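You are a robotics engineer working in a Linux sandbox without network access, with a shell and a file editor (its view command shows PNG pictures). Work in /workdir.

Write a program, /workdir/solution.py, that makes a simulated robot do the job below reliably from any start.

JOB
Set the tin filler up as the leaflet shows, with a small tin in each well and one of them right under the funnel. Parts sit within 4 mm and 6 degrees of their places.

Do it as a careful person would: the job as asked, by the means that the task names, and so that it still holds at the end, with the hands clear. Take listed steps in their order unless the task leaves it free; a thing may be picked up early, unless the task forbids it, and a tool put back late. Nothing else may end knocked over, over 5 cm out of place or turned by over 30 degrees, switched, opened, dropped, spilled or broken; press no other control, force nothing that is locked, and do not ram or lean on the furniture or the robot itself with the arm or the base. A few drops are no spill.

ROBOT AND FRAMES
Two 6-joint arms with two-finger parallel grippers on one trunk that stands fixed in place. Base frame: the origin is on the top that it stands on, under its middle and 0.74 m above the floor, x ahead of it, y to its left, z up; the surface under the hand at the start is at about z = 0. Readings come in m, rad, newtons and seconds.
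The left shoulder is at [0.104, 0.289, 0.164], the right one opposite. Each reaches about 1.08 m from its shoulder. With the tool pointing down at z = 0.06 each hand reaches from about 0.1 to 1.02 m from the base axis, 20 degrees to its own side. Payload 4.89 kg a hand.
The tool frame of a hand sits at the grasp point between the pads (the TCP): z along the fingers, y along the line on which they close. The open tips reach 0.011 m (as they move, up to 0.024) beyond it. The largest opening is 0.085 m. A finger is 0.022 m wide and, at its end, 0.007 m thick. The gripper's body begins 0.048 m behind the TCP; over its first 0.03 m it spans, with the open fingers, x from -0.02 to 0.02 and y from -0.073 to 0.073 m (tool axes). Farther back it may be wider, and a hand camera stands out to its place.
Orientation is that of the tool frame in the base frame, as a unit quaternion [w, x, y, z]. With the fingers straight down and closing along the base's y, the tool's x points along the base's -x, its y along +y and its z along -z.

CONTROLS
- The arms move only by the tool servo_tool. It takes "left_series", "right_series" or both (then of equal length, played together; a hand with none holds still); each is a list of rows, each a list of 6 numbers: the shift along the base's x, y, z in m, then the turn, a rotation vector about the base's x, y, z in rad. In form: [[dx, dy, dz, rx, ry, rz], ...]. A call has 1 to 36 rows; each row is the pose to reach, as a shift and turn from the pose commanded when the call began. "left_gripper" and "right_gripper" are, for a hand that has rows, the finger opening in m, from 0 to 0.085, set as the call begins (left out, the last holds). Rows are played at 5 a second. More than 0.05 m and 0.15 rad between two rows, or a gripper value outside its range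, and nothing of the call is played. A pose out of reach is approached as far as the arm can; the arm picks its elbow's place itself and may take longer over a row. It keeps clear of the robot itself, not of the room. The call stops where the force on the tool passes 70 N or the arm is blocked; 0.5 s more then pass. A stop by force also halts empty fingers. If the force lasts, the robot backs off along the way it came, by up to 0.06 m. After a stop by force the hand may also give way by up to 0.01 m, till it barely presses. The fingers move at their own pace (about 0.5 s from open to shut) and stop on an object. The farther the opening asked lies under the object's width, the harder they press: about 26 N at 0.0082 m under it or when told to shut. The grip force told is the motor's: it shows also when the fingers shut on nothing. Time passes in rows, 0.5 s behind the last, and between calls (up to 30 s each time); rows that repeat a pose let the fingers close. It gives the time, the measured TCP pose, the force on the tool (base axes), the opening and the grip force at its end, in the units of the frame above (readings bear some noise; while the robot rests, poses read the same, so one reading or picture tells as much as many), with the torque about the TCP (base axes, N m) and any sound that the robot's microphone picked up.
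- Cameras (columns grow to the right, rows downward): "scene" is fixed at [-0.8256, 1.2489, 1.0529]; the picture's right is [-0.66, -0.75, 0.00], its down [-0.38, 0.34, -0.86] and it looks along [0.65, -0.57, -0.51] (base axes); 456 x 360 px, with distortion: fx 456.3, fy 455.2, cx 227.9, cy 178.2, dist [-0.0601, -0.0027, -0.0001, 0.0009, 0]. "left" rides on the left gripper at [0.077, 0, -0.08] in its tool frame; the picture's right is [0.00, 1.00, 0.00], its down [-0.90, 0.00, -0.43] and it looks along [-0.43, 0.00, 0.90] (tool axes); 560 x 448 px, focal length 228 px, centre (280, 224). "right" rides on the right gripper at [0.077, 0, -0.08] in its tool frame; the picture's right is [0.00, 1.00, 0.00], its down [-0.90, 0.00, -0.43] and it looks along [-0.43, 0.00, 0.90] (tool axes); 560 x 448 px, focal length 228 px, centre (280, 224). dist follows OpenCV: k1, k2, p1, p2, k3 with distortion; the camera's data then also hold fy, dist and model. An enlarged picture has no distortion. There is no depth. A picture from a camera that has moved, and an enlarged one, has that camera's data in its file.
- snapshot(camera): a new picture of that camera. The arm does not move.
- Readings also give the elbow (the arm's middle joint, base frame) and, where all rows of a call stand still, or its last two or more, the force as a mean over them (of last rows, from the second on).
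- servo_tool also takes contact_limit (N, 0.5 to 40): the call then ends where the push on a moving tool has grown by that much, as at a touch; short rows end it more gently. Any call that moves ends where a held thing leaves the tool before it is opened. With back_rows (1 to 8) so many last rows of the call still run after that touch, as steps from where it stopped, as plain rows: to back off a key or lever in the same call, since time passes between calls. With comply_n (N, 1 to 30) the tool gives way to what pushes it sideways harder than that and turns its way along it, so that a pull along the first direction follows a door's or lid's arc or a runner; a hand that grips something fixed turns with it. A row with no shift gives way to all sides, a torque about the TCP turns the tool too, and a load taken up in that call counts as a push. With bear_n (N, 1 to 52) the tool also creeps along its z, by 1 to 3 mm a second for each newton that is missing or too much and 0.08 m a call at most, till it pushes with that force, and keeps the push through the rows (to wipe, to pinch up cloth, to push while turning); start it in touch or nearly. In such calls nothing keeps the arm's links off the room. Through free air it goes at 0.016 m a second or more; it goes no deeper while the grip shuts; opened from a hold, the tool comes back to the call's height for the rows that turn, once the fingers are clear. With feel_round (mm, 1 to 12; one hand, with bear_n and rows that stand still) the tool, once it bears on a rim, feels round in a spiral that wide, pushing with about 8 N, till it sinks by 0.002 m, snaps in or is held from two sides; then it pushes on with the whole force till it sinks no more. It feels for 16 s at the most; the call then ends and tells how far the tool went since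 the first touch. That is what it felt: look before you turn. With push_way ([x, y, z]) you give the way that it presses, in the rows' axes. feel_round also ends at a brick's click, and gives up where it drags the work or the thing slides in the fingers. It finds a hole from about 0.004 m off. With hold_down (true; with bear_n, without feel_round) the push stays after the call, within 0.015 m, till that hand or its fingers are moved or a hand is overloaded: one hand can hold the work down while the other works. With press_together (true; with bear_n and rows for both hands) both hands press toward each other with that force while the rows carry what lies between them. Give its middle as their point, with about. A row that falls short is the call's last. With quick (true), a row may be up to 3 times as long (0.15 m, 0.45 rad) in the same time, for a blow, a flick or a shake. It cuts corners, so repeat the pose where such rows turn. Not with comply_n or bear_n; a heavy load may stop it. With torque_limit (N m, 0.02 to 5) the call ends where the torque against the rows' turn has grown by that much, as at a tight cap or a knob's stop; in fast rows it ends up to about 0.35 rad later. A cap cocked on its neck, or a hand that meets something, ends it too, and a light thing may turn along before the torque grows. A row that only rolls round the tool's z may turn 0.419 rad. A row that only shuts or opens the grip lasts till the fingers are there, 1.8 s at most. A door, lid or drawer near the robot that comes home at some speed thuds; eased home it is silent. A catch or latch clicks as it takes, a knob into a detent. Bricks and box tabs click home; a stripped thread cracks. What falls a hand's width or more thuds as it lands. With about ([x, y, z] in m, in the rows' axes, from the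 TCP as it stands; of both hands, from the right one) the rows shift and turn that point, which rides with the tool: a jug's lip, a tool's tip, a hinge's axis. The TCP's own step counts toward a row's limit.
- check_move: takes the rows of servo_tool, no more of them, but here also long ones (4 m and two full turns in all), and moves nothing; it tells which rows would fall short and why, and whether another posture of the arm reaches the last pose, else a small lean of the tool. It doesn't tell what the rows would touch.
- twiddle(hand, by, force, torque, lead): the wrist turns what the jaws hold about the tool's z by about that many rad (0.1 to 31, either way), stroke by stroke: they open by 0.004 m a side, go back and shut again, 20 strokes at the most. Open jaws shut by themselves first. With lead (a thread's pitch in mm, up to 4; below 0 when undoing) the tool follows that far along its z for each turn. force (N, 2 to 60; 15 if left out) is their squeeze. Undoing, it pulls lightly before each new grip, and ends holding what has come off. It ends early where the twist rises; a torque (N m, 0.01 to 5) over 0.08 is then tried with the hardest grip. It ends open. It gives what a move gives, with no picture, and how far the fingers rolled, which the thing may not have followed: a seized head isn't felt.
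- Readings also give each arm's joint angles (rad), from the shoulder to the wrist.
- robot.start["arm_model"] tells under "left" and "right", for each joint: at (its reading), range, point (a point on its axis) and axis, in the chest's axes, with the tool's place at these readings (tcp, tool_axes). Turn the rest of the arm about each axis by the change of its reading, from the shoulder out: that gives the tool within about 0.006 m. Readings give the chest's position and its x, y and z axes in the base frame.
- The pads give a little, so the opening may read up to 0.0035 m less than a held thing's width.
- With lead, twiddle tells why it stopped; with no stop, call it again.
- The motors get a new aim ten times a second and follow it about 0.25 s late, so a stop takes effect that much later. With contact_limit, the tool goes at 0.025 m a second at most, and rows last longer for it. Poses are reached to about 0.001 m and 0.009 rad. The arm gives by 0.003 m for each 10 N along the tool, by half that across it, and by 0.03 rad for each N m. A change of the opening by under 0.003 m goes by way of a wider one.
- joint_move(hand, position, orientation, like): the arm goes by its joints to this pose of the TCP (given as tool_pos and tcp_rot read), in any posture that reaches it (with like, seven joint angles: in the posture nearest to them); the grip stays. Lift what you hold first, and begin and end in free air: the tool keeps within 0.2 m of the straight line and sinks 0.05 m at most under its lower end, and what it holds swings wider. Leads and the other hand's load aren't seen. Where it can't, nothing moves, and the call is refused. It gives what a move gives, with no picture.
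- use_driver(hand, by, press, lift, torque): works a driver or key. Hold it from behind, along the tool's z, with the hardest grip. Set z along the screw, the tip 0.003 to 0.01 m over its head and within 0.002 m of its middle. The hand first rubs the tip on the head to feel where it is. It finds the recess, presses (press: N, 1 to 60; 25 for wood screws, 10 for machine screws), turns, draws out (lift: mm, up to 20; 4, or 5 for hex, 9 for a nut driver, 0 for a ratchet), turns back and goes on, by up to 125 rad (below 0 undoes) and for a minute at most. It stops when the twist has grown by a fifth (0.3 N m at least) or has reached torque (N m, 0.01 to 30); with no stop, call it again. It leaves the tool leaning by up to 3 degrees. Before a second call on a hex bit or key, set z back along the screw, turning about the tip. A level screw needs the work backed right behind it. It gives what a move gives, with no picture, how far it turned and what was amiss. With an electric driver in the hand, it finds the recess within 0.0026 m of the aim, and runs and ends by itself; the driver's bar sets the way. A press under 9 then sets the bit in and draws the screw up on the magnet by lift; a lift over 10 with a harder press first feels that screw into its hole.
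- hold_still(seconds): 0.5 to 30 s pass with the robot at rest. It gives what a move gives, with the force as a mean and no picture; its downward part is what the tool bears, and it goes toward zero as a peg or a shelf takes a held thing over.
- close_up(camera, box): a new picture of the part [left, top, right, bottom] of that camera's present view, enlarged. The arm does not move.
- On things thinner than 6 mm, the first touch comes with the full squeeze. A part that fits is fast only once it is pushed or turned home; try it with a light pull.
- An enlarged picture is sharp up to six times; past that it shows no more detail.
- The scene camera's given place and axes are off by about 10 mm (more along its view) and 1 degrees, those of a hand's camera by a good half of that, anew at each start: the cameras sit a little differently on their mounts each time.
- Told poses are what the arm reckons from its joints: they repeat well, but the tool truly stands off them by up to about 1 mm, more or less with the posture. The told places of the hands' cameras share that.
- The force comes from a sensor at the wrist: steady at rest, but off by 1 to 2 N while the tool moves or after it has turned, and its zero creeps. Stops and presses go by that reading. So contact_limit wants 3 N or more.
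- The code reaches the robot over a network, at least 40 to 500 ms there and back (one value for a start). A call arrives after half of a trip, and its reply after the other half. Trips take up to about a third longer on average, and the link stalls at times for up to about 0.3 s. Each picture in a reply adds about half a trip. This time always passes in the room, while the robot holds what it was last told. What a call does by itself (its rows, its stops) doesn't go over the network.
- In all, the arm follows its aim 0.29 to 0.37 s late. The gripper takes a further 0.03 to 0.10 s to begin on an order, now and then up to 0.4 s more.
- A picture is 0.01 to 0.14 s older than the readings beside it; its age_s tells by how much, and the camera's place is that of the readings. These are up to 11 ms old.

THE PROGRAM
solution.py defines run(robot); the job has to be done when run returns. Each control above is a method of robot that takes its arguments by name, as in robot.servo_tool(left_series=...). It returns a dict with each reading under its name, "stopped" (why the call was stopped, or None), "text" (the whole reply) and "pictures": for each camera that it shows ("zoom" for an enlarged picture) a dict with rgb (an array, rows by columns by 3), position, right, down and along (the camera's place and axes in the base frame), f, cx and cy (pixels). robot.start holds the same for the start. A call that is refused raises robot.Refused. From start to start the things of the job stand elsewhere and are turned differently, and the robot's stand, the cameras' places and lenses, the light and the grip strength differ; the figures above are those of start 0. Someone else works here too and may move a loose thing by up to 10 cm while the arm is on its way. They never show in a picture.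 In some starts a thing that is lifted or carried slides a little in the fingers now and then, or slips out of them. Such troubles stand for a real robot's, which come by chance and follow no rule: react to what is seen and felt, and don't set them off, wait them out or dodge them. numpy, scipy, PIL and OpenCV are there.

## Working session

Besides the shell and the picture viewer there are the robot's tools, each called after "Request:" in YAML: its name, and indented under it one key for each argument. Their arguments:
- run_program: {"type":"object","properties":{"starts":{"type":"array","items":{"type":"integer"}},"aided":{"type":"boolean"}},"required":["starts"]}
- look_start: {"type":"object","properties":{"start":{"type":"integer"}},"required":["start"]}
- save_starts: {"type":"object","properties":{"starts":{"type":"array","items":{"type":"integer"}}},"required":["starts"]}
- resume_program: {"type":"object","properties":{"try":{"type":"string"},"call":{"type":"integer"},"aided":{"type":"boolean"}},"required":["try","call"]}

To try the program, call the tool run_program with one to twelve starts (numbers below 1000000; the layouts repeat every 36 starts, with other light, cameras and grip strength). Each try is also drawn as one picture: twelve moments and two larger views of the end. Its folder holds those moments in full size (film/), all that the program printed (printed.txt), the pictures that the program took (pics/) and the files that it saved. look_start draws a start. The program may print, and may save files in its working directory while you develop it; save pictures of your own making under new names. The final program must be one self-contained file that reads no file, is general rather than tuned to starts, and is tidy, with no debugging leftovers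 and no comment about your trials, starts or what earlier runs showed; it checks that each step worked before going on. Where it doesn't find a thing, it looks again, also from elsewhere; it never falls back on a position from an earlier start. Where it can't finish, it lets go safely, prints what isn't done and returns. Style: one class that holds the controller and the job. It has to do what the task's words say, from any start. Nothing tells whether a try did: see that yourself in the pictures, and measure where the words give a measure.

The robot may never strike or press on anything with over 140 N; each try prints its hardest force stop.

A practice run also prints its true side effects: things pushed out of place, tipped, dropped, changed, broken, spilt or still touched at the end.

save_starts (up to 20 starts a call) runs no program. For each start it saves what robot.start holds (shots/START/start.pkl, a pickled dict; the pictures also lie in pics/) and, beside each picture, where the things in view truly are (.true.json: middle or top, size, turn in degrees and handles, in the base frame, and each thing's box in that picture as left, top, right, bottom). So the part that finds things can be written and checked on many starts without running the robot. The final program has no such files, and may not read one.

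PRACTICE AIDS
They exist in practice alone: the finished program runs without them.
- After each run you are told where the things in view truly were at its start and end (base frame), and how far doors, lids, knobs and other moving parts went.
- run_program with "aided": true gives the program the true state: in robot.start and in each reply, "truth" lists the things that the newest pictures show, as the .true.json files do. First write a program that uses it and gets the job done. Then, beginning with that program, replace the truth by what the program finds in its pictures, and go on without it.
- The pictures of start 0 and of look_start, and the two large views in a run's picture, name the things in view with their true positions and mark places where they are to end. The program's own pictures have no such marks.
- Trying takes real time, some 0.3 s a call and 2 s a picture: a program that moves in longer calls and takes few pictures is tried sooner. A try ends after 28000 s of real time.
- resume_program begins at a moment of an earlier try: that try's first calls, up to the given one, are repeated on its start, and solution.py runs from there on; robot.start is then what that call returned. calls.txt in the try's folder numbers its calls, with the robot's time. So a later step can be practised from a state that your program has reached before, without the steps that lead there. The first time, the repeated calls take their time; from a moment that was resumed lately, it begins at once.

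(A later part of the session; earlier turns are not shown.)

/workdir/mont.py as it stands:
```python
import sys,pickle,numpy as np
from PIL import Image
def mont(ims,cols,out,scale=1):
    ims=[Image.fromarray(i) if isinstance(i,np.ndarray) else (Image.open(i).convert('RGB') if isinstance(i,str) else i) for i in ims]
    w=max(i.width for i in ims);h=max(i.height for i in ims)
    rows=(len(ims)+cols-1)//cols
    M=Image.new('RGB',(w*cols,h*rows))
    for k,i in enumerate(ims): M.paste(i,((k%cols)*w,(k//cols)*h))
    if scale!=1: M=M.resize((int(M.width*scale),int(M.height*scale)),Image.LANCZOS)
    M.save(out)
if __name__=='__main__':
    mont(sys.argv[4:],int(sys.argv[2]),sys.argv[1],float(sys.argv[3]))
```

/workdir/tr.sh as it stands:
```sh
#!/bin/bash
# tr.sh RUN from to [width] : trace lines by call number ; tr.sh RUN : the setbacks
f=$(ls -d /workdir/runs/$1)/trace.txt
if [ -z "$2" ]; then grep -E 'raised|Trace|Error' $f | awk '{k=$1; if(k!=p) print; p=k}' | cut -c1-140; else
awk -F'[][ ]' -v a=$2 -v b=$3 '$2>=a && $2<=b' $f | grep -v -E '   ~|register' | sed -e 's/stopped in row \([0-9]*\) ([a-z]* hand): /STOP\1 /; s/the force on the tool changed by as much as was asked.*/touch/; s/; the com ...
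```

```bash
cd /workdir; cat src/g_look.py; cat dev_tail.py | head -80
```

```text
    # ------------------------------------------------------------ looking

    def look(self, hand, point=None, radius=None):
        """A view from a hand's camera: the whole picture, or one enlarged around a point."""
        joints, fix = self.told_joints(hand), self.fixes[hand]
        if point is None:
            picture = self.robot.snapshot(camera=hand)["pictures"][hand]
        else:
            local = apply(inverse(true_camera(hand, joints, self.told_tool(hand) @ CAMERA_MOUNT, fix)), point)
            half = PICTURE / 2 * np.clip(radius / max(local[2], 0.01) * FOCAL / 224, 1 / 6, 1)
            middle = np.clip(local[:2] / max(local[2], 0.01) * FOCAL + PICTURE / 2, half, PICTURE - half)
            box = np.r_[middle - half, middle + half].round().astype(int).tolist()
            picture = self.robot.close_up(camera=hand, box=box)["pictures"]["zoom"]
        return make_view(hand, joints, picture, fix, np.concatenate([*map(self.robot_balls, HANDS), MAST_BALLS]))

    def viewpoints(self, hand, thing, eyes, busy):
        """Rated tool poses from which a hand sees a thing, best from another side than the given eyes."""
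        other, middle = OTHER[hand], middle_of(thing)
        points = skin_of(thing)[::len(thing.form.skin) // 40]
        tools = []
        for yaw, (slope, away) in itertools.product(np.radians(np.arange(0, 360, 30)), VIEW_RANGES):
            axes = tool_down(yaw, np.radians(65 - slope))
            tools.append(pose(middle - axes @ (CAMERA_MOUNT[:3, 3] + away * CAMERA_MOUNT[:3, 2]), axes))
        bare = hand_balls(OPEN)
        tools = np.array(tools)[self.slack_at(hand, tools, bare, self.surroundings(hand, other_arm=False)) > 0.002]
        if unit(apply(inverse(self.tool(hand) @ CAMERA_MOUNT), middle))[2] > 0.96 and self.width(hand) > 0.08:
            tools = np.r_[tools, [self.tool(hand)]]
        if not len(tools):
            return
        joints = arm_joints(hand, tools)
        gaps = self.arm_gaps(other, [self.joints(other), *busy], self.carried(other), joints)
        centres, radii, _ = arm_balls(hand, joints, bare[::3])
        fixed_balls = np.r_[self.robot_balls(other), MAST_BALLS]
        others = [each for each in self.standing() if np.linalg.norm(middle_of(each) - middle) > 0.002]
        for tool, posture, gap, own in zip(tools, joints, gaps, centres):
            eye, balls = apply(tool, CAMERA_MOUNT[:3, 3]), np.r_[fixed_balls, np.c_[own, radii]]
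            if (gap > 0.05 or not len(busy)) and all(unit(eye - middle) @ unit(earlier - middle) < 0.95 for earlier in eyes):
                seen = (link_gap(balls[None, :, :3], balls[:, 3], (eye, points, 0)) > 0) & ~hidden(others, points, eye)
                alike = sum((unit((eye - middle)[:2]) @ unit((earlier - middle)[:2]) + 0.2) ** 2 for earlier in eyes)
                effort = np.abs((posture - self.joints(hand)) * [1, 1, 1, 0.5, 0.5, 0.3]).sum() + 4 * (gap < 0.05)
                yield (seen.mean() - np.linalg.norm(eye - middle) - 0.3 * alike - 0.025 * effort
                       - 0.5 * abs(unit(eye - middle)[2] - 0.6)), hand, tool

    def go_and_see(self, hands, thing, eyes=(), busy=()):
        """Takes one of the hands to where it sees a thing well. Tells which, or None."""
        rated = [entry for hand in hands for entry in self.viewpoints(hand, thing, eyes, busy)]
        for _, hand, tool in sorted(rated, key=lambda entry: -entry[0])[:6]:
            if apart(self.tool(hand), tool, 0.002, 0.02) < 1 or self.try_travel(hand, tool):
                return hand
        return None

    def try_travel(self, hand, tool):
        """Travels if there is a way; only the loss of a held thing counts as a setback."""
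        count = len(self.things)
        try:
            self.travel(hand, tool)
        except Setback:
            if len(self.things) < count:
                raise
            return False
        return True

    def look_around(self, thing, radius, count, hands=HANDS):
        """Yields views of a thing, each from a new side."""
        eyes = []
        for _ in range(count):
            hand = self.go_and_see(hands, thing, eyes)
            if hand:
                view = self.look(hand, middle_of(thing), radius)
                eyes.append(view.camera[:3, 3])
                yield view

    def survey(self):
        """Wide and enlarged views of the whole table from several places, with both hands."""
        wide, close = [], []
        scatter, self.surveyed = self.surveyed, True
        for hand, side in zip(HANDS, (1, -1)):
            other = OTHER[hand]
            self.try_travel(other, arm_chain(other, PARKED[4 if other == "right" else 5])[0][0])
            for x, y, yaw in STATIONS + scatter * self.random.uniform(-1, 1, (len(STATIONS), 3)) * [0.06, 0.1, 0.6]:
                axes = tool_down(-side * yaw)
                eye = np.array([x, side * y, 0.41])
                if self.try_travel(hand, pose(eye - axes @ CAMERA_MOUNT[:3, 3], axes)):
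                    wide.append(self.look(hand))
                    close += [self.look(hand, patch, 0.19) for patch in PATCHES
                              if unit(eye - patch)[2] > 0.72 and 50 < project(wide[-1], patch)[0][1] < 300]
        return wide, close

    # ------------------------------------------------------------ finding things

    def table(self):
        """The corners of the area where parts may lie: the table reaches a little beyond both trays."""
        sides = [tray.pose[1, 3] for tray in self.kit("grey tray") + self.kit("black tray")]
        if len(sides) < 2 or np.ptp(sides) < 0.4:
            return TABLE
        return np.array([[TABLE[0, 0], min(sides) - 0.27], [TABLE[1, 0], max(sides) + 0.27]])

    def candidates(self, kind, views, region, thorough=False):
        """Yields the things of a kind that the views seem to show and that are not known yet, the best first."""
        last = [thing.pose for thing in self.lost if thing.kind == kind][-1:]
        found = search(views, kind, self.things, region, self.holders(kind) + self.seats(kind) * bool(self.lost) + last, thorough)
        met = self.kit(kind)
        for thing in sorted(found, key=lambda thing: -thing.support):
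            if thing.support > LIKELY and all(
                    np.median(cKDTree(skin_of(other)).query(skin_of(thing)[::5])[0]) > 0.008 for other in met):
                met.append(thing)
                yield thing

    def identify(self, kind, views):
        self.things += list(self.candidates(kind, views, self.table()))[:self.missing(kind)]

    def take_stock(self):
        """Surveys the table, calibrates cameras and arms on the things that lie flat, and finds the whole kit anew."""
        wide, close = self.survey()
        views = wide + close
        base = locate_base(wide, close)
        if not base:
            raise Setback("the base was not found")
        self.things = [base]
        self.adopt_fixes(views)
        for kind in ("leaflet", "grey tray", "black tray", "turntable"):
            self.identify(kind, wide if kind == "leaflet" else views)
        slanted = [view for hand in HANDS[::-1] for view in self.look_around(base, 0.19, 3, [hand])]
        flat = [thing for thing in self.things if tilt_of(thing.pose) < 0.01]
        fit_cameras(views + slanted, flat, ARM_SPREAD, FLAT, (0.012, 0.008, 0.005, 0.003, 0.002, 0.0015))
        self.adopt_fixes(views)
        for kind in ("bridge", "tin", "funnel", "plunger", "post"):
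            self.identify(kind, views)

    def adopt_fixes(self, views):
        for view in views:
            mask_robot(view)
            self.fixes[view.hand] = view.fix

    def searches(self, kind):
        """Yields views and a region to search: round where such a part was last, then the whole table."""
        for last in [thing for thing in self.lost if thing.kind == kind][-1:]:
            place = np.clip(middle_of(last)[:2], *self.table())
            views = list(self.look_around(make_thing("turntable", pose([*place, 0.015])), 0.17, 4))
            yield views, np.clip([place - 0.19, place + 0.19], *self.table())
        wide, close = self.survey()
        yield close + wide, self.table()

    def find(self, kind):
        """Looks for a missing part until a close look confirms it."""
        for views, region in self.searches(kind):
            for thing in list(self.candidates(kind, views, region, True))[:3]:
                if self.confirm(thing):
                    return self.things.append(thing)
        raise Setback(f"a {kind} was not found")

    def confirm(self, thing):
        """Measures a thing's pose from nearby, from two or three sides. Tells whether it is there."""
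        views = []
        for view in self.look_around(thing, thing.form.radius + 0.02, 3):
            views.append(view)
            if len(views) > 1 and self.remeasure(thing, views):
                return True
        return False

    def inspect(self, thing):
        if not self.confirm(thing):
            self.lose(thing, "is not where it was")

    def remeasure(self, thing, views):
        """Updates a thing's pose if the views show it clearly; level in its seat, if that fits about as well."""
        others = without(self.things, thing)
        masks = [explained(view, others) for view in views]
        found = refit(views, thing.kind, thing.pose, others, masks=masks)
        if found.support < SURE:
            return False
        for seat in self.seats(thing.kind) + self.holders(thing.kind):
            if sits_in(found, seat, 2.5):
                home = fit(views, thing.form, seated_pose(found, seat), SNUG, (0.002, 0.0012), others)
                if sits_in(found, seat) or support(views, masks, thing.kind, home) > 0.8 * found.support:
                    found.pose = shifted(home.pose, UP * (seat - home.pose)[2, 3])
        self.relocate(thing, found.pose)
        return True

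    def register(self, views, leave_out=()):
        """Takes the arms' small pose errors out of the views, going by things whose poses are known."""
        anchors = [thing for thing in without(self.standing(), *leave_out)
                   if thing.kind in ("base", "grey tray") or self.seated(thing)]
        fit_cameras(views, anchors, POSTURE_SPREAD, FIXED, (0.004, 0.002, 0.0012), without(self.things, *anchors))
        for thing in anchors:
            if thing.kind == "base" or thing.kind == "turntable" and "tin" in self.steps_left():
                self.expect(thing, views, FIXED)

    def expect(self, thing, views, free):
        """Fits a thing within the given freedom; it counts as lost if its place is in sight and it is not there."""
        others = without(self.things, thing)
        result = fit(views, thing.form, thing.pose, free, (0.005, 0.002, 0.0012) if free.size else (), others)
        backing = support(views, [explained(view, others) for view in views], thing.kind, result)
        if result.share > 0.3 and backing < 0.14 * result.share / (result.share + 0.4):
            self.lose(thing, "has been moved")
        return result.pose if backing > 0.15 else thing.pose

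    def review(self):
        """Measures the base and all that is built on it anew."""
        base = self.kit("base")[0]
        built = [thing for kind in SEATS for thing in self.kit(kind) if self.seated(thing)]
        views = list(self.look_around(make_thing("turntable", base.pose @ pose([0, 0.025, 0.05])), 0.14, 3))
        if not self.remeasure(base, views):
            self.inspect(base)
        self.register(views, built)
        for thing in sorted(built, key=lambda thing: thing.kind == "post"):
            bears_bridge = thing.kind == "post" and any(map(self.seated, self.kit("bridge")))
            if not bears_bridge and not (self.remeasure(thing, views) and self.seated(thing)):
                self.inspect(thing)


# ======== development harness (not part of the final program)
import pickle, sys, time, traceback
np.set_printoptions(precision=1, suppress=True, linewidth=200)
KN={'filler base':'base','turntable':'turntable','small tin':'tin','filler post':'post','funnel bridge':'bridge','dropping funnel':'funnel','plunger':'plunger','grey parts tray':'grey tray','black parts tray':'black tray','filler leaflet':'leaflet'}
def run(robot):
    G=globals(); LOG=open('trace.txt','w'); S=Record(n=0,t=0,truth=[],all=[],views={},events=[],depth=0)
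    def log(*a): print(f'[{S.n} {S.t:.0f}s c{time.process_time():.0f}]',*a,file=LOG,flush=True)
    G['log']=log
    def terr(kind,frame,truth=None):
        c=apply(frame,FORMS[kind].middle); cs=[x for x in (truth or S.truth) if KN.get(x['name'])==kind]
        if not cs: return f'@{c*1000} T{np.degrees(tilt_of(frame)):.1f}'
        x=min(cs,key=lambda x:np.linalg.norm(c-x['centre']))
        return f"err{(c-x['centre'])*1000} T{np.degrees(tilt_of(frame)):.1f}/{x['tilt']}"+('' if FORMS[kind].round else f" Y{np.degrees(yaw_of(frame)):.1f}/{x['yaw']}")
    class R:
        Refused=robot.Refused; start=robot.start
        def __getattr__(s,k):
            def f(**kw):
                S.n+=1
                o=getattr(robot,k)(**kw); S.t=o.get('t',S.t)
                if o.get('pictures'): S.truth=o.get('truth') or []; S.all+=S.truth
                if k=='servo_tool':
                    h='left' if 'left_series' in kw else 'right'; last=np.array(kw[h+'_series'][-1])
                    T=pose(o[h+'_tool_pos'],Rotation.from_quat(np.roll(o[h+'_tcp_rot'],-1)).as_matrix())
                    log('   .',h[0],len(kw[h+'_series']),last[:3]*1000,{a[-7:]:np.round(b,4).tolist() for a,b in kw.items() if 'series' not in a},'lag',difference(T,stepped(x.told_tool(h),last))*1000,'F',np.array(o[h+'_wrist_force']),f"w{o[h+'_width']*1000:.1f} g{o[h+'_grasp_force']}",o['stopped'] or '',o.get('sound') or '')
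                    if o['stopped']: S.events.append(o['text'])
                    if not o['stopped'] and apart(T,stepped(x.told_tool(h),last),0.008,0.05)>1: log('   ! SHORT',[np.round(o[g+'_joint angles'],2).tolist() for g in (h,OTHER[h])],[l for l in o['text'].split('\n') if 'row' in l])
                return o
            return f
    x=TinFiller(R())
    mv=make_view
    def mk(hand,joints,picture,fix,balls):
        v=mv(hand,joints,picture,fix,balls); v.rgb=np.asarray(picture['rgb']); v.n=S.n
        S.views[S.n]=dict(hand=hand,pic={k:b for k,b in picture.items() if k!='rgb'},fix=fix.copy(),balls=balls.astype(np.float32),truth=S.truth,things=[(t.kind,t.pose.copy()) for t in x.things],now={k:b for k,b in x.now.items() if k not in('pictures','truth','text')},held={h:o and (o.thing.kind,o.grip.copy(),o.width) for h,o in x.held.items()},fixes=dict(x.fixes))
        return v
    G['make_view']=mk
    def overlay(name,views,form,frame,others):
        ims=[]
        for v in views[:4]:
            im=v.rgb.copy()
            for fm,T,oth,cols in [(o.form,o.pose,without(others,o)+[Record(form=form,pose=frame)],((255,255,0),(255,120,0))) for o in others]+[(form,frame,others,((0,255,255),(255,0,255)))]:
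                m=edge_matches(v,fm,T,0.001,oth,600)
                if m:
                    for p,a in zip(m.pixels,agreement(m)): cv2.circle(im,tuple((p*16).round().astype(int)),8,cols[int(a<0.4)],-1,cv2.LINE_AA,4)
            ims.append(cv2.resize(im[::-1,::-1,::-1],(560,448)))
        cv2.imwrite(f'o{S.n:03d}_{name}.jpg',np.hstack(ims))
    def wrap(name,after=None,cls=TinFiller):
        old=getattr(cls,name)
        def f(s,*a,**k):
            if not after: log(name,*[getattr(b,'kind',b) for b in a if isinstance(b,str) or hasattr(b,'kind')])
            pre=[v.camera.copy() for v in a[0]] if name=='register' else None
            try: r=old(s,*a,**k)
            except Exception as e: log(name,'raised',repr(e)); raise
            if after: after(r,*a,**({'pre':pre} if pre else {}))
            return r
        setattr(cls,name,f)
    for n in ('do_step','grasp','carry','confirm','find','survey','review','put_back','unwind','finish','let_go','replan'):
        if hasattr(TinFiller,n): wrap(n)
    wrap('travel',lambda *a:None); wrap('lose',lambda *a:None); wrap('rise',lambda *a:None)
    wrap('identify',lambda r,kind,*a:log('identify',kind,[f'{t.support:.2f} '+terr(kind,t.pose,S.all[-600:]) for t in x.kit(kind)]))
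    wrap('adopt_fixes',lambda r,*a:log('mounts',*[x.fixes[h]*1000 for h in HANDS]))
    wrap('plan',lambda r,t,goals,lee=0,out=():log('plan',t.kind,len(goals),lee,[o.kind for o in out],*((r.hand,round(float(r.cost),2),round(r.width,3),'take',r.take[:3,3]*1000,r.take[:3,2]*10,'put',r.put[:3,3]*1000,r.put[:3,2]*10) if r else ['none'])))
    wrap('register',lambda r,views,*a,pre=None:log('register',*[(v.camera-p)[:3,3]*1000 for v,p in zip(views,pre)]))
    def quiet(name):
        old=G[name]
        def f(*a,**k):
            S.depth+=1
            try: r=old(*a,**k)
            finally: S.depth-=1
            if name=='search': log('search',a[1],[f'{t.support:.2f}@{middle_of(t)*1000}T{np.degrees(tilt_of(t.pose)):.0f}' for t in sorted(r,key=lambda t:-t.support)[:5]])
            elif not S.depth and sys._getframe(1).f_code.co_name+name!='remeasurefit':
                if name=='refit': kind,known,sup=a[1],a[3],r.support
                else:
                    kind=[k for k in FORMS if FORMS[k] is a[1]][0]; known=list(a[5]) if len(a)>5 else []; sup=support(a[0],[explained(v,known) for v in a[0]],kind,r)
                log(name if name=='refit' or a[3].size else '   ~',kind,[v.n for v in a[0]][:4],f'sup {sup:.2f} share {r.share:.2f}','moved',(apply(r.pose,FORMS[kind].middle)-apply(a[2],FORMS[kind].middle))*1000,terr(kind,r.pose))
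                if name=='refit' or a[3].size: overlay(name+'_'+kind,a[0],FORMS[kind],r.pose,known)
            return r
        G[name]=f
    for n in ('search','refit','fit'): quiet(n)
```

```bash
cd /workdir; ./tr.sh 020_start38; ./tr.sh 020_start88; ls runs/020_start38; cat ov.py
```

```text
[150 339s c141] lose raised Setback('a tin has been moved')
[330 799s c280] grasp raised Setback('the fingers met something beside a plunger')
[348 852s c296] grasp raised Setback('the fingers met something beside a plunger')
[366 910s c314] grasp raised Setback('the fingers met something beside a plunger')
[385 969s c331] grasp raised Setback('the fingers met something beside a plunger')
[404 1028s c347] grasp raised Setback('the fingers met something beside a plunger')
[422 1084s c367] grasp raised Setback('the fingers met something beside a plunger')
[439 1139s c386] grasp raised Setback('the fingers met something beside a plunger')
[456 1189s c400] grasp raised Setback('the fingers met something beside a plunger')
[153 340s c130] lose raised Setback('a tin has been moved')
[189 444s c155] rise raised Setback('the right hand is caught on something')
[190 447s c155] lose raised Setback('a tin slipped out of the fingers')
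[248 595s c187] lose raised Setback('a tin slipped out of the fingers')
[283 690s c216] lose raised Setback('a tin slipped out of the fingers')
[319 783s c240] lose raised Setback('a tin slipped out of the fingers')
[383 922s c272] carry raised Setback('a tin does not line up with its place')
[468 1154s c328] lose raised Setback('a tin slipped out of the fingers')
calls.txt
film
film.png
log.pkl
o044_refit_base.jpg
o060_refit_turntable.jpg
o062_fit_turntable.jpg
o064_fit_turntable.jpg
o066_fit_turntable.jpg
o073_fit_turntable.jpg
o076_fit_turntable.jpg
o083_refit_turntable.jpg
o087_refit_tin.jpg
o090_fit_tin.jpg
o092_fit_tin.jpg
o094_fit_tin.jpg
o102_fit_tin.jpg
o105_fit_tin.jpg
o112_refit_tin.jpg
o117_refit_tin.jpg
o120_fit_tin.jpg
o122_fit_tin.jpg
o124_fit_tin.jpg
o131_fit_tin.jpg
o134_fit_tin.jpg
o141_refit_tin.jpg
o145_refit_tin.jpg
o148_fit_tin.jpg
o150_fit_tin.jpg
o166_refit_tin.jpg
o173_refit_base.jpg
o173_refit_tin.jpg
o173_refit_turntable.jpg
o177_refit_tin.jpg
o180_fit_tin.jpg
o182_fit_tin.jpg
o184_fit_tin.jpg
o192_fit_tin.jpg
o195_fit_tin.jpg
o202_refit_tin.jpg
o206_refit_post.jpg
o209_fit_post.jpg
o211_fit_post.jpg
o213_fit_post.jpg
o220_fit_post.jpg
o223_fit_post.jpg
o230_refit_post.jpg
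o235_refit_post.jpg
o237_fit_post.jpg
o239_fit_post.jpg
o241_fit_post.jpg
o248_fit_post.jpg
o251_fit_post.jpg
o258_refit_post.jpg
o264_refit_base.jpg
o264_refit_post.jpg
o264_refit_tin.jpg
o264_refit_turntable.jpg
o268_refit_bridge.jpg
o271_fit_bridge.jpg
o273_fit_bridge.jpg
o275_fit_bridge.jpg
o282_fit_bridge.jpg
o285_fit_bridge.jpg
o292_refit_bridge.jpg
o296_refit_funnel.jpg
o299_fit_funnel.jpg
o301_fit_funnel.jpg
o303_fit_funnel.jpg
o311_fit_funnel.jpg
o314_fit_funnel.jpg
o319_refit_funnel.jpg
o323_refit_plunger.jpg
o327_fit_plunger.jpg
o329_fit_plunger.jpg
o338_refit_base.jpg
o338_refit_bridge.jpg
o338_refit_funnel.jpg
o338_refit_tin.jpg
o338_refit_turntable.jpg
o342_refit_plunger.jpg
o345_fit_plunger.jpg
o347_fit_plunger.jpg
o355_refit_base.jpg
o355_refit_bridge.jpg
o355_refit_funnel.jpg
o355_refit_tin.jpg
o355_refit_turntable.jpg
o360_refit_plunger.jpg
o363_fit_plunger.jpg
o365_fit_plunger.jpg
o374_refit_base.jpg
o374_refit_bridge.jpg
o374_refit_funnel.jpg
o374_refit_tin.jpg
o374_refit_turntable.jpg
o378_refit_plunger.jpg
o382_fit_plunger.jpg
o384_fit_plunger.jpg
o393_refit_base.jpg
o393_refit_bridge.jpg
o393_refit_funnel.jpg
o393_refit_tin.jpg
o393_refit_turntable.jpg
o397_refit_plunger.jpg
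o401_fit_plunger.jpg
o403_fit_plunger.jpg
o412_refit_base.jpg
o412_refit_bridge.jpg
o412_refit_funnel.jpg
o412_refit_tin.jpg
o412_refit_turntable.jpg
o416_refit_plunger.jpg
o419_fit_plunger.jpg
o421_fit_plunger.jpg
o429_refit_base.jpg
o429_refit_bridge.jpg
o429_refit_funnel.jpg
o429_refit_tin.jpg
o429_refit_turntable.jpg
o434_refit_plunger.jpg
o436_fit_plunger.jpg
o438_fit_plunger.jpg
o447_refit_base.jpg
o447_refit_bridge.jpg
o447_refit_funnel.jpg
o447_refit_tin.jpg
o447_refit_turntable.jpg
o451_refit_plunger.jpg
o453_fit_plunger.jpg
o455_fit_plunger.jpg
pics
printed.txt
solution.py
trace.txt
import sys,glob,numpy as np
from PIL import Image
# ov.py RUN n1 n2 ... -> v/a.png : stack of overlays
d=glob.glob(f'/workdir/runs/{sys.argv[1]}')[0]; tiles=[]
for n in sys.argv[2:]:
    im=np.asarray(Image.open(sorted(glob.glob(f'{d}/o{int(n):03d}_*.jpg'))[0]))
    tiles+=[im[:,i:i+560] for i in range(0,im.shape[1],560)]
c=min(len(tiles),3 if len(tiles)!=4 else 2); tiles+=[tiles[0]*0]*(-len(tiles)%c)
Image.fromarray(np.vstack([np.hstack(tiles[i:i+c]) for i in range(0,len(tiles),c)])).save('/workdir/v/a.png')
```

```bash
cd /workdir; ./tr.sh 020_start38 320 332 230; grep -E 'plan plunger.*take|STOP|stopped' runs/020_start38/trace.txt | tail -24 | cut -c1-220; grep mounts runs/020_start38/trace.txt; grep 'identify' runs/020_start38/trace.txt | cut -c1-200
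```

```text
[320 769s] . l 19 [-144.7 173.6 8.2] {G0.085} lag [0. -0.6 0.1 5.6 -0.3 -4.8] F [2.5 2.4 -2.3] w85.2 g0.0 
[322 774s] . l 14 [105.8 -28.3 -0.3] {G0.085} lag [-0.3 0.7 0.3 6.2 -4.3 -2.7] F [3.3 5.6 -3.7] w85.2 g0.1 
[323 774s] refit plunger [321, 323] sup 0.44 share 1.83 moved [-0.2 -0.2 0.2] err[0.2 -0.8 0.7] T90.1/90
[323 774s] plan plunger 1 0.0 [] none
[323 774s] plan plunger 1 0.0 [] none
[323 774s] plan plunger 15 0.0 [] none
[323 774s] plan plunger 1 0.002 [] none
[323 774s] plan plunger 1 0.002 [] none
[323 774s] plan plunger 15 0.002 [] none
[323 774s] plan plunger 1 0.004 [] right 8.43 0.024 take [278. 285. 46.4] [3.6 0.5 -9.3] put [388. 38.8 183.3] [8.4 4.8 -2.6]
[323 774s] grasp
[324 786s] . l 25 [-283.6 -5.3 383.9] {G0.085} lag [0.6 -0.1 -0.7 -0.3 -2.3 2.9] F [1.2 1.2 -0.5] w85.2 g0.1 
[325 788s] . l 5 [-43.5 29. 23.2] {G0.085} lag [0.4 -0.3 0.5 3.8 0.7 -1.8] F [0.7 0.1 -0.8] w85.2 g0.0 
[326 792s] . r 17 [-3.3 314.1 -158.6] {G0.085} lag [0.3 -0. -0. -0.4 -3.3 -2.5] F [0.3 -1.7 0.4] w85.2 g0.1 
[327 792s] fit plunger [327] sup 0.30 share 0.84 moved [-0.2 0. 0. ] err[0.1 -0.7 0.7] T90.1/90
[328 796s] . r 14 [-0.3 -0.2 -69.8] {L7, G0.0296} lag [-0.1 0.4 -0. 4.3 4.3 -2.4] F [-0.3 -0.1 0. ] w30.0 g0.0 
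[329 796s] fit plunger [329] sup 0.31 share 0.86 moved [0.1 0. 0. ] err[0.1 -0.7 0.7] T90.1/90
[330 799s] . r 9 [14.4 2. -37.3] {L7, G0.0296} lag [2.7 0. -9.4 2.7 -0.2 0.2] F [1.3 1.1 2.2] w30.0 g0.0 STOP9 touch
[330 799s] grasp raised Setback('the fingers met something beside a plunger')
[330 799s] do_step raised Setback('the fingers met something beside a plunger')
[331 801s] . r 9 [-14.4 -1.8 37.3] {L10} lag [1. 0.2 0.7 -1.5 0.8 -2.2] F [-0.4 -0.7 -0.8] w30.0 g0.1 
[332 804s] . r 12 [-0.8 -0.2 59.5] {L18} lag [-1. 0.1 0.2 2.7 -1.4 3.8] F [-0.8 0.3 -0.1] w30.0 g0.1 
[332 804s] review
[78 181s c118]    . r 6 [ -0.1   0.1 -26. ] {'t_limit': 5} lag [-0.1  0.1 -2.5 -0.2  1.2 -0.9] F [ 0.   0.6 -0.8] w23.6 g32.6 stopped in row 6 (right hand): the force on the tool changed by as much as was asked; the comm
[107 239s c126]    . l 3 [  0.2   0.  -13. ] {'t_limit': 5} lag [-0.3  0.3 -3.2 -0.8  0.6 -0. ] F [-1.3 -0.2  0.8] w51.2 g39.5 stopped in row 3 (left hand): the force on the tool changed by as much as was asked; the comm
[136 303s c132]    . l 3 [  0.1   0.  -13.1] {'t_limit': 5} lag [-0.3  0.  -2.   3.  -7.   0. ] F [ 0.4 -0.3  0.3] w52.0 g39.2 stopped in row 3 (left hand): the force on the tool changed by as much as was asked; the comm
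[197 469s c168]    . l 3 [ -0.   -0.1 -12.9] {'t_limit': 5} lag [-0.4  0.4 -2.5 -1.3 -0.3 -0. ] F [-0.2  0.1  0.5] w52.0 g39.4 stopped in row 3 (left hand): the force on the tool changed by as much as was asked; the comm
[225 526s c180]    . r 6 [  0.1   0.1 -29.2] {'t_limit': 5} lag [-0.1 -0.3 -1.3 -1.4  0.7 -0.7] F [ 0.   0.2 -0.2] w16.0 g29.1 stopped in row 6 (right hand): the force on the tool changed by as much as was asked; the com
[253 586s c193]    . r 6 [  0.    0.2 -29.2] {'t_limit': 5} lag [-0.4 -0.9 -1.6  0.1  0.4  0.7] F [ 0.1 -0.1  0.1] w16.0 g27.9 stopped in row 6 (right hand): the force on the tool changed by as much as was asked; the com
[287 707s c263]    . r 5 [  0.    0.1 -21.9] {'t_limit': 5} lag [ 0.   0.5 -3.3  0.  -1.   1.5] F [ 0.2 -0.1  0.6] w22.0 g33.5 stopped in row 5 (right hand): the force on the tool changed by as much as was asked; the com
[316 761s c270]    . l 5 [ -0.   -0.  -24.9] {'t_limit': 5} lag [-0.1 -0.  -2.4  1.2 -0.3  2.8] F [0.1 0.  0.8] w56.0 g38.7 stopped in row 5 (left hand): the force on the tool changed by as much as was asked; the command
[323 774s c279] plan plunger 1 0.004 [] right 8.43 0.024 take [278.  285.   46.4] [ 3.6  0.5 -9.3] put [388.   38.8 183.3] [ 8.4  4.8 -2.6]
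[330 799s c280]    . r 9 [ 14.4   2.  -37.3] {'t_limit': 7, 'gripper': 0.0296} lag [ 2.7  0.  -9.4  2.7 -0.2  0.2] F [1.3 1.1 2.2] w30.0 g0.0 stopped in row 9 (right hand): the force on the tool changed by as much as was
[342 833s c295] plan plunger 1 0.004 [] left 10.42 0.024 take [283.  286.1  44.6] [  0.  -0. -10.] put [405.1  52.  180. ] [-7.1 -7.1 -0. ]
[348 852s c296]    . l 9 [  0.1  -0.3 -40.1] {'t_limit': 7, 'gripper': 0.0296} lag [-0.3 -0.2 -6.2  9.   0.7  7. ] F [0.3 0.3 3.4] w29.6 g1.1 stopped in row 9 (left hand): the force on the tool changed by as much as was 
[360 886s c313] plan plunger 1 0.004 [] left 10.75 0.024 take [281.5 284.2  44. ] [ 1.5  2.1 -9.7] put [405.1  52.4 180. ] [-7.1 -7.1 -0. ]
[366 910s c314]    . l 8 [  6.3   8.4 -38.6] {'t_limit': 7, 'gripper': 0.0296} lag [  1.4   2.5 -11.5   2.   -1.7  -0.1] F [ 1.3 -0.9  2.6] w29.6 g0.0 stopped in row 8 (left hand): the force on the tool changed by as muc
[378 943s c330] plan plunger 1 0.004 [] right 9.44 0.024 take [278.6 285.3  46.5] [ 3.6  0.5 -9.3] put [387.4  38.7 183.3] [ 8.4  4.8 -2.6]
[385 969s c331]    . r 8 [ 14.3   2.4 -37.2] {'t_limit': 7, 'gripper': 0.0296} lag [ 0.4 -1.4 -4.5 10.2 -1.3  1.7] F [0.9 0.4 0.1] w29.2 g0.0 stopped in row 8 (right hand): the force on the tool changed by as much as was
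[397 1002s c346] plan plunger 1 0.004 [] right 10.22 0.024 take [276.9 284.4  46.3] [ 3.6  0.5 -9.3] put [406.8  36.2 183.3] [-6.8  6.8 -2.6]
[404 1028s c347]    . r 8 [ 14.2   1.9 -37.3] {'t_limit': 7, 'gripper': 0.0296} lag [ 3.5  0.2 -9.8  0.8  0.3  0.1] F [1.  0.2 0.6] w29.6 g0.0 stopped in row 8 (right hand): the force on the tool changed by as much as wa
[416 1062s c366] plan plunger 1 0.004 [] left 10.94 0.024 take [281.7 285.2  44.8] [ -0.   0. -10.] put [405.1  52.1 180. ] [-7.1 -7.1 -0. ]
[422 1084s c367]    . l 9 [ -0.   -0.1 -40. ] {'t_limit': 7, 'gripper': 0.0296} lag [ 0.1 -0.3 -6.2  1.3 -1.   0.1] F [1.  0.5 1.5] w29.6 g0.1 stopped in row 9 (left hand): the force on the tool changed by as much as was
[434 1118s c385] plan plunger 1 0.004 [] right 11.25 0.024 take [271.9 280.8  50.7] [ 4.9  2.4 -8.4] put [379.4  40.2 185.1] [ 9.3  2.5 -2.6]
[439 1139s c386]    . r 8 [ 19.4   9.5 -33.6] {'t_limit': 7, 'gripper': 0.0296} lag [ 3.5  2.  -6.8  1.4 -0.7  0.5] F [0.3 0.5 0.5] w30.0 g0.1 stopped in row 8 (right hand): the force on the tool changed by as much as wa
[451 1173s c399] plan plunger 1 0.002 [] left 12.64 0.024 take [282.  284.5  51.1] [ 1.5  2.1 -9.7] put [410.2  56.9 180. ] [-7.1 -7.1 -0. ]
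[456 1189s c400]    . l 8 [  6.    8.3 -38.7] {'t_limit': 7, 'gripper': 0.0326} lag [ 0.8  0.8 -4.5  0.2  0.6 -0.4] F [1.5 0.  1.4] w32.4 g0.1 stopped in row 8 (left hand): the force on the tool changed by as much as was
[44 51s c6] mounts [  0.8   6.1 -11.2  -4.3  -6.2  -0.5   0.    0.    0.    0.    0.    0.    0.    0.    0. ] [ -1.3  -4.5 -12.4   8.5  -3.2   3.7   0.    0.    0.    0.    0.    0.    0.    0.    0. ]
[56 105s c45] mounts [  1.    6.4 -10.3  -3.   -6.2  -1.6   0.   -0.6   0.9  -0.9   1.2  -0.7  -0.7   0.6   0. ] [ -2.3  -5.4 -12.9   7.   -1.2   4.9  -0.    0.6  -0.   -0.8   0.5  -0.4   1.3   0.7  -0. ]
[44 51s c7] identify leaflet ['0.49 err[-26.3   0.8  -0.8] T62.5/0 Y0.8/-89.0']
[44 51s c20] identify grey tray ['0.29 err[-0.1 -0.1 -0.3] T0.0/0 Y-84.7/-85.0']
[44 51s c27] identify black tray ['0.26 err[-0.9 -0.4  0. ] T0.0/0 Y-90.0/-90.0']
[44 51s c37] identify turntable ['0.40 err[-0.7 -0.1  0. ] T0.0/0 Y55.1/-65.0']
[56 105s c62] identify bridge ['0.37 err[0.1 0.6 1.4] T7.9/9 Y88.4/89.0']
[56 105s c65] identify tin ['0.38 err[0.5 0.  0. ] T0.0/0', '0.32 err[ 0.8 -0.4  0. ] T0.0/0', '0.31 err[ 0.6 -0.4 -0. ] T0.0/0']
[56 105s c80] identify funnel ['0.32 err[-0.5 -0.1 -0.3] T0.1/0']
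[56 105s c105] identify plunger ['0.28 err[ 0.4 -0.5  0.5] T90.9/90']
[56 105s c108] identify post ['0.26 err[ 0.3 -0.7  0.5] T0.4/0', '0.25 err[-0.  -0.7 -0.1] T1.0/0']
```

```bash
cd /workdir; python3 ov.py 020_start38 323 329 347 384 455
```

```text
(no output)
```

View /workdir/v/a.png

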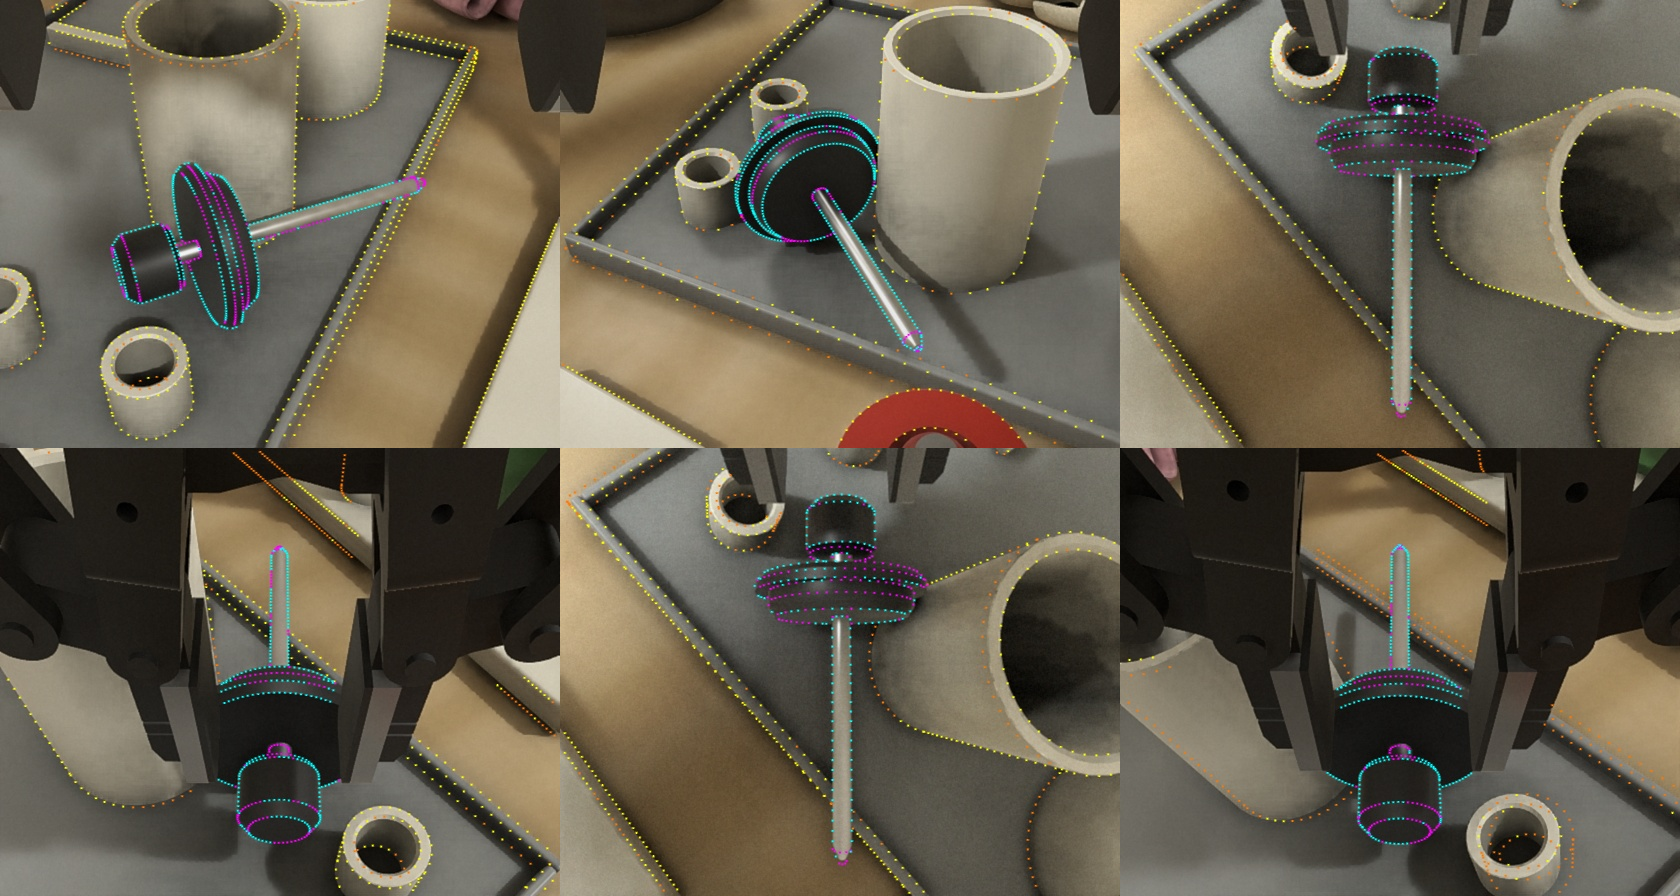

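```bash
cd /workdir; cat dv.py; cat t21.py; cat t14.py; cat t6.py; grep -E 'plan plunger.*take' runs/*_start2/trace.txt runs/*_start38/trace.txt runs/*start83/trace.txt runs/*start11/trace.txt runs/*start20/trace.txt | cut -c1-200 | grep -v 020_start38
```

```text
import pickle,time,glob,os,sys
from PIL import Image
for f in sorted(glob.glob('/workdir/src/*.py')): exec(compile(open(f).read(),f,'exec')) if os.path.basename(f)<'f' else None
exec(compile(''.join(open(f).read() for f in sorted(glob.glob('/workdir/src/[f-z]*.py'))),'ctl','exec'))
from mont import mont
np.set_printoptions(precision=4,suppress=True,linewidth=170)
KN={'filler base':'base','turntable':'turntable','small tin':'tin','filler post':'post','funnel bridge':'bridge','dropping funnel':'funnel','plunger':'plunger','grey parts tray':'grey tray','black parts tray':'black tray','filler leaflet':'leaflet'}
def draw(view,things,scale=1):
    im=cv2.resize(view.rgb,None,fx=scale,fy=scale,interpolation=cv2.INTER_CUBIC)
    for t in things:
        m=edge_matches(view,t.form,t.pose,0.001,without(things,t),2000)
        if m is None: continue
        for p,a in zip(m.pixels,agreement(m)):
            cv2.circle(im,tuple((((p+.5)*scale-.5)*16).round().astype(int)),10,(0,255,255) if a>0.4 else (255,0,255),-1,cv2.LINE_AA,4)
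    return im[::-1,::-1].copy()
def load(s,run='006'):
    D=pickle.load(open(glob.glob(f'runs/{run}_start{s}/log.pkl')[0],'rb')); V=[]
    for l in D['log']:
        V.append(make_view(l['hand'],l['pic'],np.zeros(9),np.r_[l['balls'],MAST_BALLS])); V[-1].rgb=l['pic']['rgb']
    return V,D['truth']
def evec(t,truth):
    c=middle_of(t); cs=[x for x in truth if KN.get(x['name'])==t.kind]
    if not cs: return None
    x=min(cs,key=lambda x:np.linalg.norm(c-x['centre'])); return ((c-x['centre'])*1000).round(1)
class Run:
    """views and state of a harness run: Run('007_start0').view(n), .state(n)"""
    def __init__(s,name): s.dir='/workdir/runs/'+name; s.D=pickle.load(open(s.dir+'/log.pkl','rb')); s.V=s.D['views']
    def view(s,n,fix=None):
        l=s.V[n]; files=[f for f in sorted(glob.glob(s.dir+'/pics/*.png')) if not os.path.basename(f).startswith('000')]
        rgb=np.asarray(Image.open(files[sorted(s.V).index(n)]).convert('RGB'))
        v=make_view(l['hand'],np.delete(l['now'][l['hand']+'_joint angles'],2),{**l['pic'],'rgb':rgb},np.r_[l['fix'] if fix is None else fix,np.zeros(6)][:15],l['balls']); v.rgb=rgb; v.n=n; return v
    def things(s,n): return [make_thing(k,p) for k,p in s.V[n]['things']]
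    def state(s,n):
        l=s.V[n]; x=TinFiller(Fake(l['now'])); x.things=s.things(n); x.fixes={h:np.r_[f,np.zeros(6)][:15] for h,f in l['fixes'].items()}
        for h,o in l['held'].items():
            if o: x.held[h]=Record(thing=min(x.kit(o[0]),key=lambda t:np.linalg.norm(t.pose-x.tool(h)@o[1])),grip=o[1],width=o[2])
        return x
class Fake:
    class Refused(Exception): pass
    def __init__(s,start): s.start=start; s.now=dict(start); s.t=0; s.calls=0; s.minw={h:0 for h in HANDS}
    def servo_tool(s,**kw):
        h='left' if 'left_series' in kw else 'right'; rows=np.array(kw[h+'_series']); assert len(rows)<=36
        d=np.diff(np.r_[np.zeros((1,6)),rows],axis=0); assert np.linalg.norm(d[:,:3],axis=1).max()<0.05 and np.linalg.norm(d[:,3:],axis=1).max()<0.15
        T=pose(s.now[h+'_tool_pos'],Rotation.from_quat(np.roll(s.now[h+'_tcp_rot'],-1)).as_matrix()); T=stepped(T,rows[-1])
        s.now=dict(s.now); s.now[h+'_tool_pos']=T[:3,3]; s.now[h+'_tcp_rot']=np.roll(Rotation.from_matrix(T[:3,:3]).as_quat(),1); s.t+=len(rows)/5+0.5; s.calls+=1
        s.now[h+'_joint angles']=np.insert(arm_joints(h,T)[0],2,0); s.now['stopped']=None
        if h+'_gripper' in kw: s.now[h+'_width']=max(kw[h+'_gripper'],s.minw[h])
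        return s.now
from dv import *
s=int(sys.argv[1]); kind=sys.argv[2]
x=TinFiller(Fake(pickle.load(open(f'shots/{s}/start.pkl','rb'))))
x.things=[make_thing(k,p) for k,p in pickle.load(open(f'v/known{s}.pkl','rb'))]
for k in SEATS:
    if k==kind: break
    for t,g in zip(x.kit(k),x.seats(k)): t.pose=seated_pose(t,g)
t=x.kit(kind)[0]; print(t.pose.round(3).tolist())
for grip,w in grips_of(kind):
  for take in t.pose@spins(180)@grip:
    for h in HANDS:
        ar=x.surroundings(h,[t],other_arm=False); q=arm_joints(h,take)[0]
        if np.isnan(q).any(): print(h[0],take[:3,3]*1000,take[:3,2]*10,'unreach'); continue
        sl=[x.slack_at(h,[shifted(take@pose(b*BACK[:3,3]),UP*r)],hand_balls(opening_for(w,0.004)),ar,True)[0]*1000 for b,r in ((0,0),(.5,0),(1,0),(1,.05),(1,.12))]
        loaded=np.r_[hand_balls(OPEN), load_balls(t.form, inverse(grip))]
        print(h[0],w,take[:3,3]*1000,take[:3,2]*10,'q',q,'lead %.0f'%(wrist_lead(q)*1000),np.array(sl),len(x.parkings(h,x.column(h,take),loaded)),x.arm_gaps(h,x.column(h,take),loaded,PARKED).max().round(3))
# save the kit as found in harness runs, for t6
from dv import *
for d in sorted(glob.glob('runs/0[01]*_start*')+glob.glob('runs/0[2-9]*_start*')):
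    if d<'runs/009' or not os.path.exists(d+'/log.pkl'): continue
    R=Run(d[5:]); s=int(d.split('start')[1])%36
    n=next((n for n in sorted(R.V) if len(R.V[n]['things'])>=13),None)
    if n: pickle.dump(R.V[n]['things'],open(f'v/known{s}.pkl','wb')); print(s,end=' ')
# plan every step on saved layouts
from dv import *
for s in map(int,sys.argv[1:]):
    x=TinFiller(Fake(pickle.load(open(f'shots/{s}/start.pkl','rb'))))
    x.things=[make_thing(k,p) for k,p in pickle.load(open(f'v/known{s}.pkl','rb'))]
    x.clearing=[x.kit('turntable')[0].pose[:3,3]+[a,b,0] for a,b in ((-0.04, 0), (0.02, 0.04), (0.02, -0.04))]
    out=[]; t0=time.time()
    for _ in range(14):
        if not x.steps_left(): break
        kind=x.steps_left()[0]; t=[t for t in x.loose() if t.kind==kind][0]
        goals=[g for g in x.seats(kind) if not any(sits_in(o,g) for o in x.kit(kind))]
        try: p=x.next_move(t,goals)
        except Setback: out.append(kind+':NONE'); t.pose=seated_pose(t,goals[0]); continue
        p.thing.pose=seated_pose(p.thing,p.goal)
        out.append(f"{p.thing.kind[:4]}:{p.hand[0]}{p.cost:.1f}"+(f"/{np.degrees(np.arccos(-p.take[2,2])):.0f},{np.degrees(np.arccos(-p.put[2,2])):.0f}" if p.put[2,2]>-0.99 else '')+('' if x.seated(p.thing) else f'>SPARE{np.degrees(tilt_of(p.goal)):.0f}')+('!' if p.opening<min(OPEN,p.width+0.0119) else ''))
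    print(s,round(time.time()-t0),*out,flush=True)
runs/010_start2/trace.txt:[311 744s c149] plan plunger 1 0.0 [] right 6.37 0.024 take [282.1 290.6  47.3] [ 0.6 -3.6 -9.3] put [387.5  39.7 183.3] [ 8.4  4.8 -2.6]
runs/010_start2/trace.txt:[444 1107s c250] plan plunger 1 0.0 [] right 0.41 0.024 take [398.   35.9 189. ] [ 2.   6.8 -7. ] put [395.3  34.9 190.9] [ 1.8  6.8 -7.1]
runs/020_start83/trace.txt:[322 834s c233] plan plunger 1 0.002 [] left 11.73 0.024 take [276.5 348.7  51.5] [  0.  -0. -10.] put [379.6 100.9 180. ] [-6.5 -7.6 -0. ]
runs/011_start11/trace.txt:[346 786s c178] plan plunger 1 0.0 [] left 6.18 0.024 take [278.5 355.2  44.3] [-1.7 -5.2 -8.4] put [376.6  96.7 183.3] [-6.2 -7.4 -2.6]
runs/011_start11/trace.txt:[366 842s c189] plan plunger 1 0.0 [] left 6.27 0.024 take [278.5 355.1  44. ] [-1.7 -5.2 -8.3] put [376.   96.5 183.3] [-6.2 -7.4 -2.6]
runs/011_start11/trace.txt:[382 886s c199] plan plunger 1 0.0 [] left 7.2 0.024 take [278.7 355.   44.1] [-1.7 -5.2 -8.4] put [376.2  96.8 183.3] [-6.2 -7.4 -2.6]
runs/011_start11/trace.txt:[398 935s c209] plan plunger 1 0.0 [] left 7.85 0.024 take [279.1 354.5  43.6] [-1.6 -5.3 -8.3] put [376.6  96.9 183.3] [-6.2 -7.4 -2.6]
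runs/011_start11/trace.txt:[414 982s c219] plan plunger 1 0.0 [] left 6.87 0.024 take [278.5 355.   44. ] [-1.7 -5.2 -8.3] put [376.4  96.8 183.3] [-6.2 -7.4 -2.6]
runs/011_start11/trace.txt:[430 1031s c229] plan plunger 1 0.0 [] left 6.6 0.024 take [279.  354.7  43.9] [-1.7 -5.2 -8.3] put [376.9  97.  183.3] [-6.2 -7.4 -2.6]
runs/011_start11/trace.txt:[446 1078s c240] plan plunger 1 0.0 [] left 7.23 0.024 take [278.6 355.1  44.1] [-1.7 -5.2 -8.3] put [376.1  96.8 183.3] [-6.2 -7.4 -2.6]
runs/011_start11/trace.txt:[462 1126s c249] plan plunger 1 0.0 [] left 8.32 0.024 take [279.  354.7  43.7] [-1.7 -5.2 -8.4] put [356.8  89.9 183.3] [ 9.5 -1.7 -2.6]
runs/015_start11/trace.txt:[467 1207s c355] plan plunger 1 0.002 [] left 11.7 0.024 take [276.3 348.4  51.4] [  0.  -0. -10.] put [379.9 100.4 180. ] [-6.5 -7.6 -0. ]
runs/016_start20/trace.txt:[338 816s c182] plan plunger 1 0.0 [] left 1.06 0.024 take [313.3 260.1  52.5] [-0.9  4.5 -8.9] put [216.8 115.9 190.9] [-4.  -5.8 -7.1]
```

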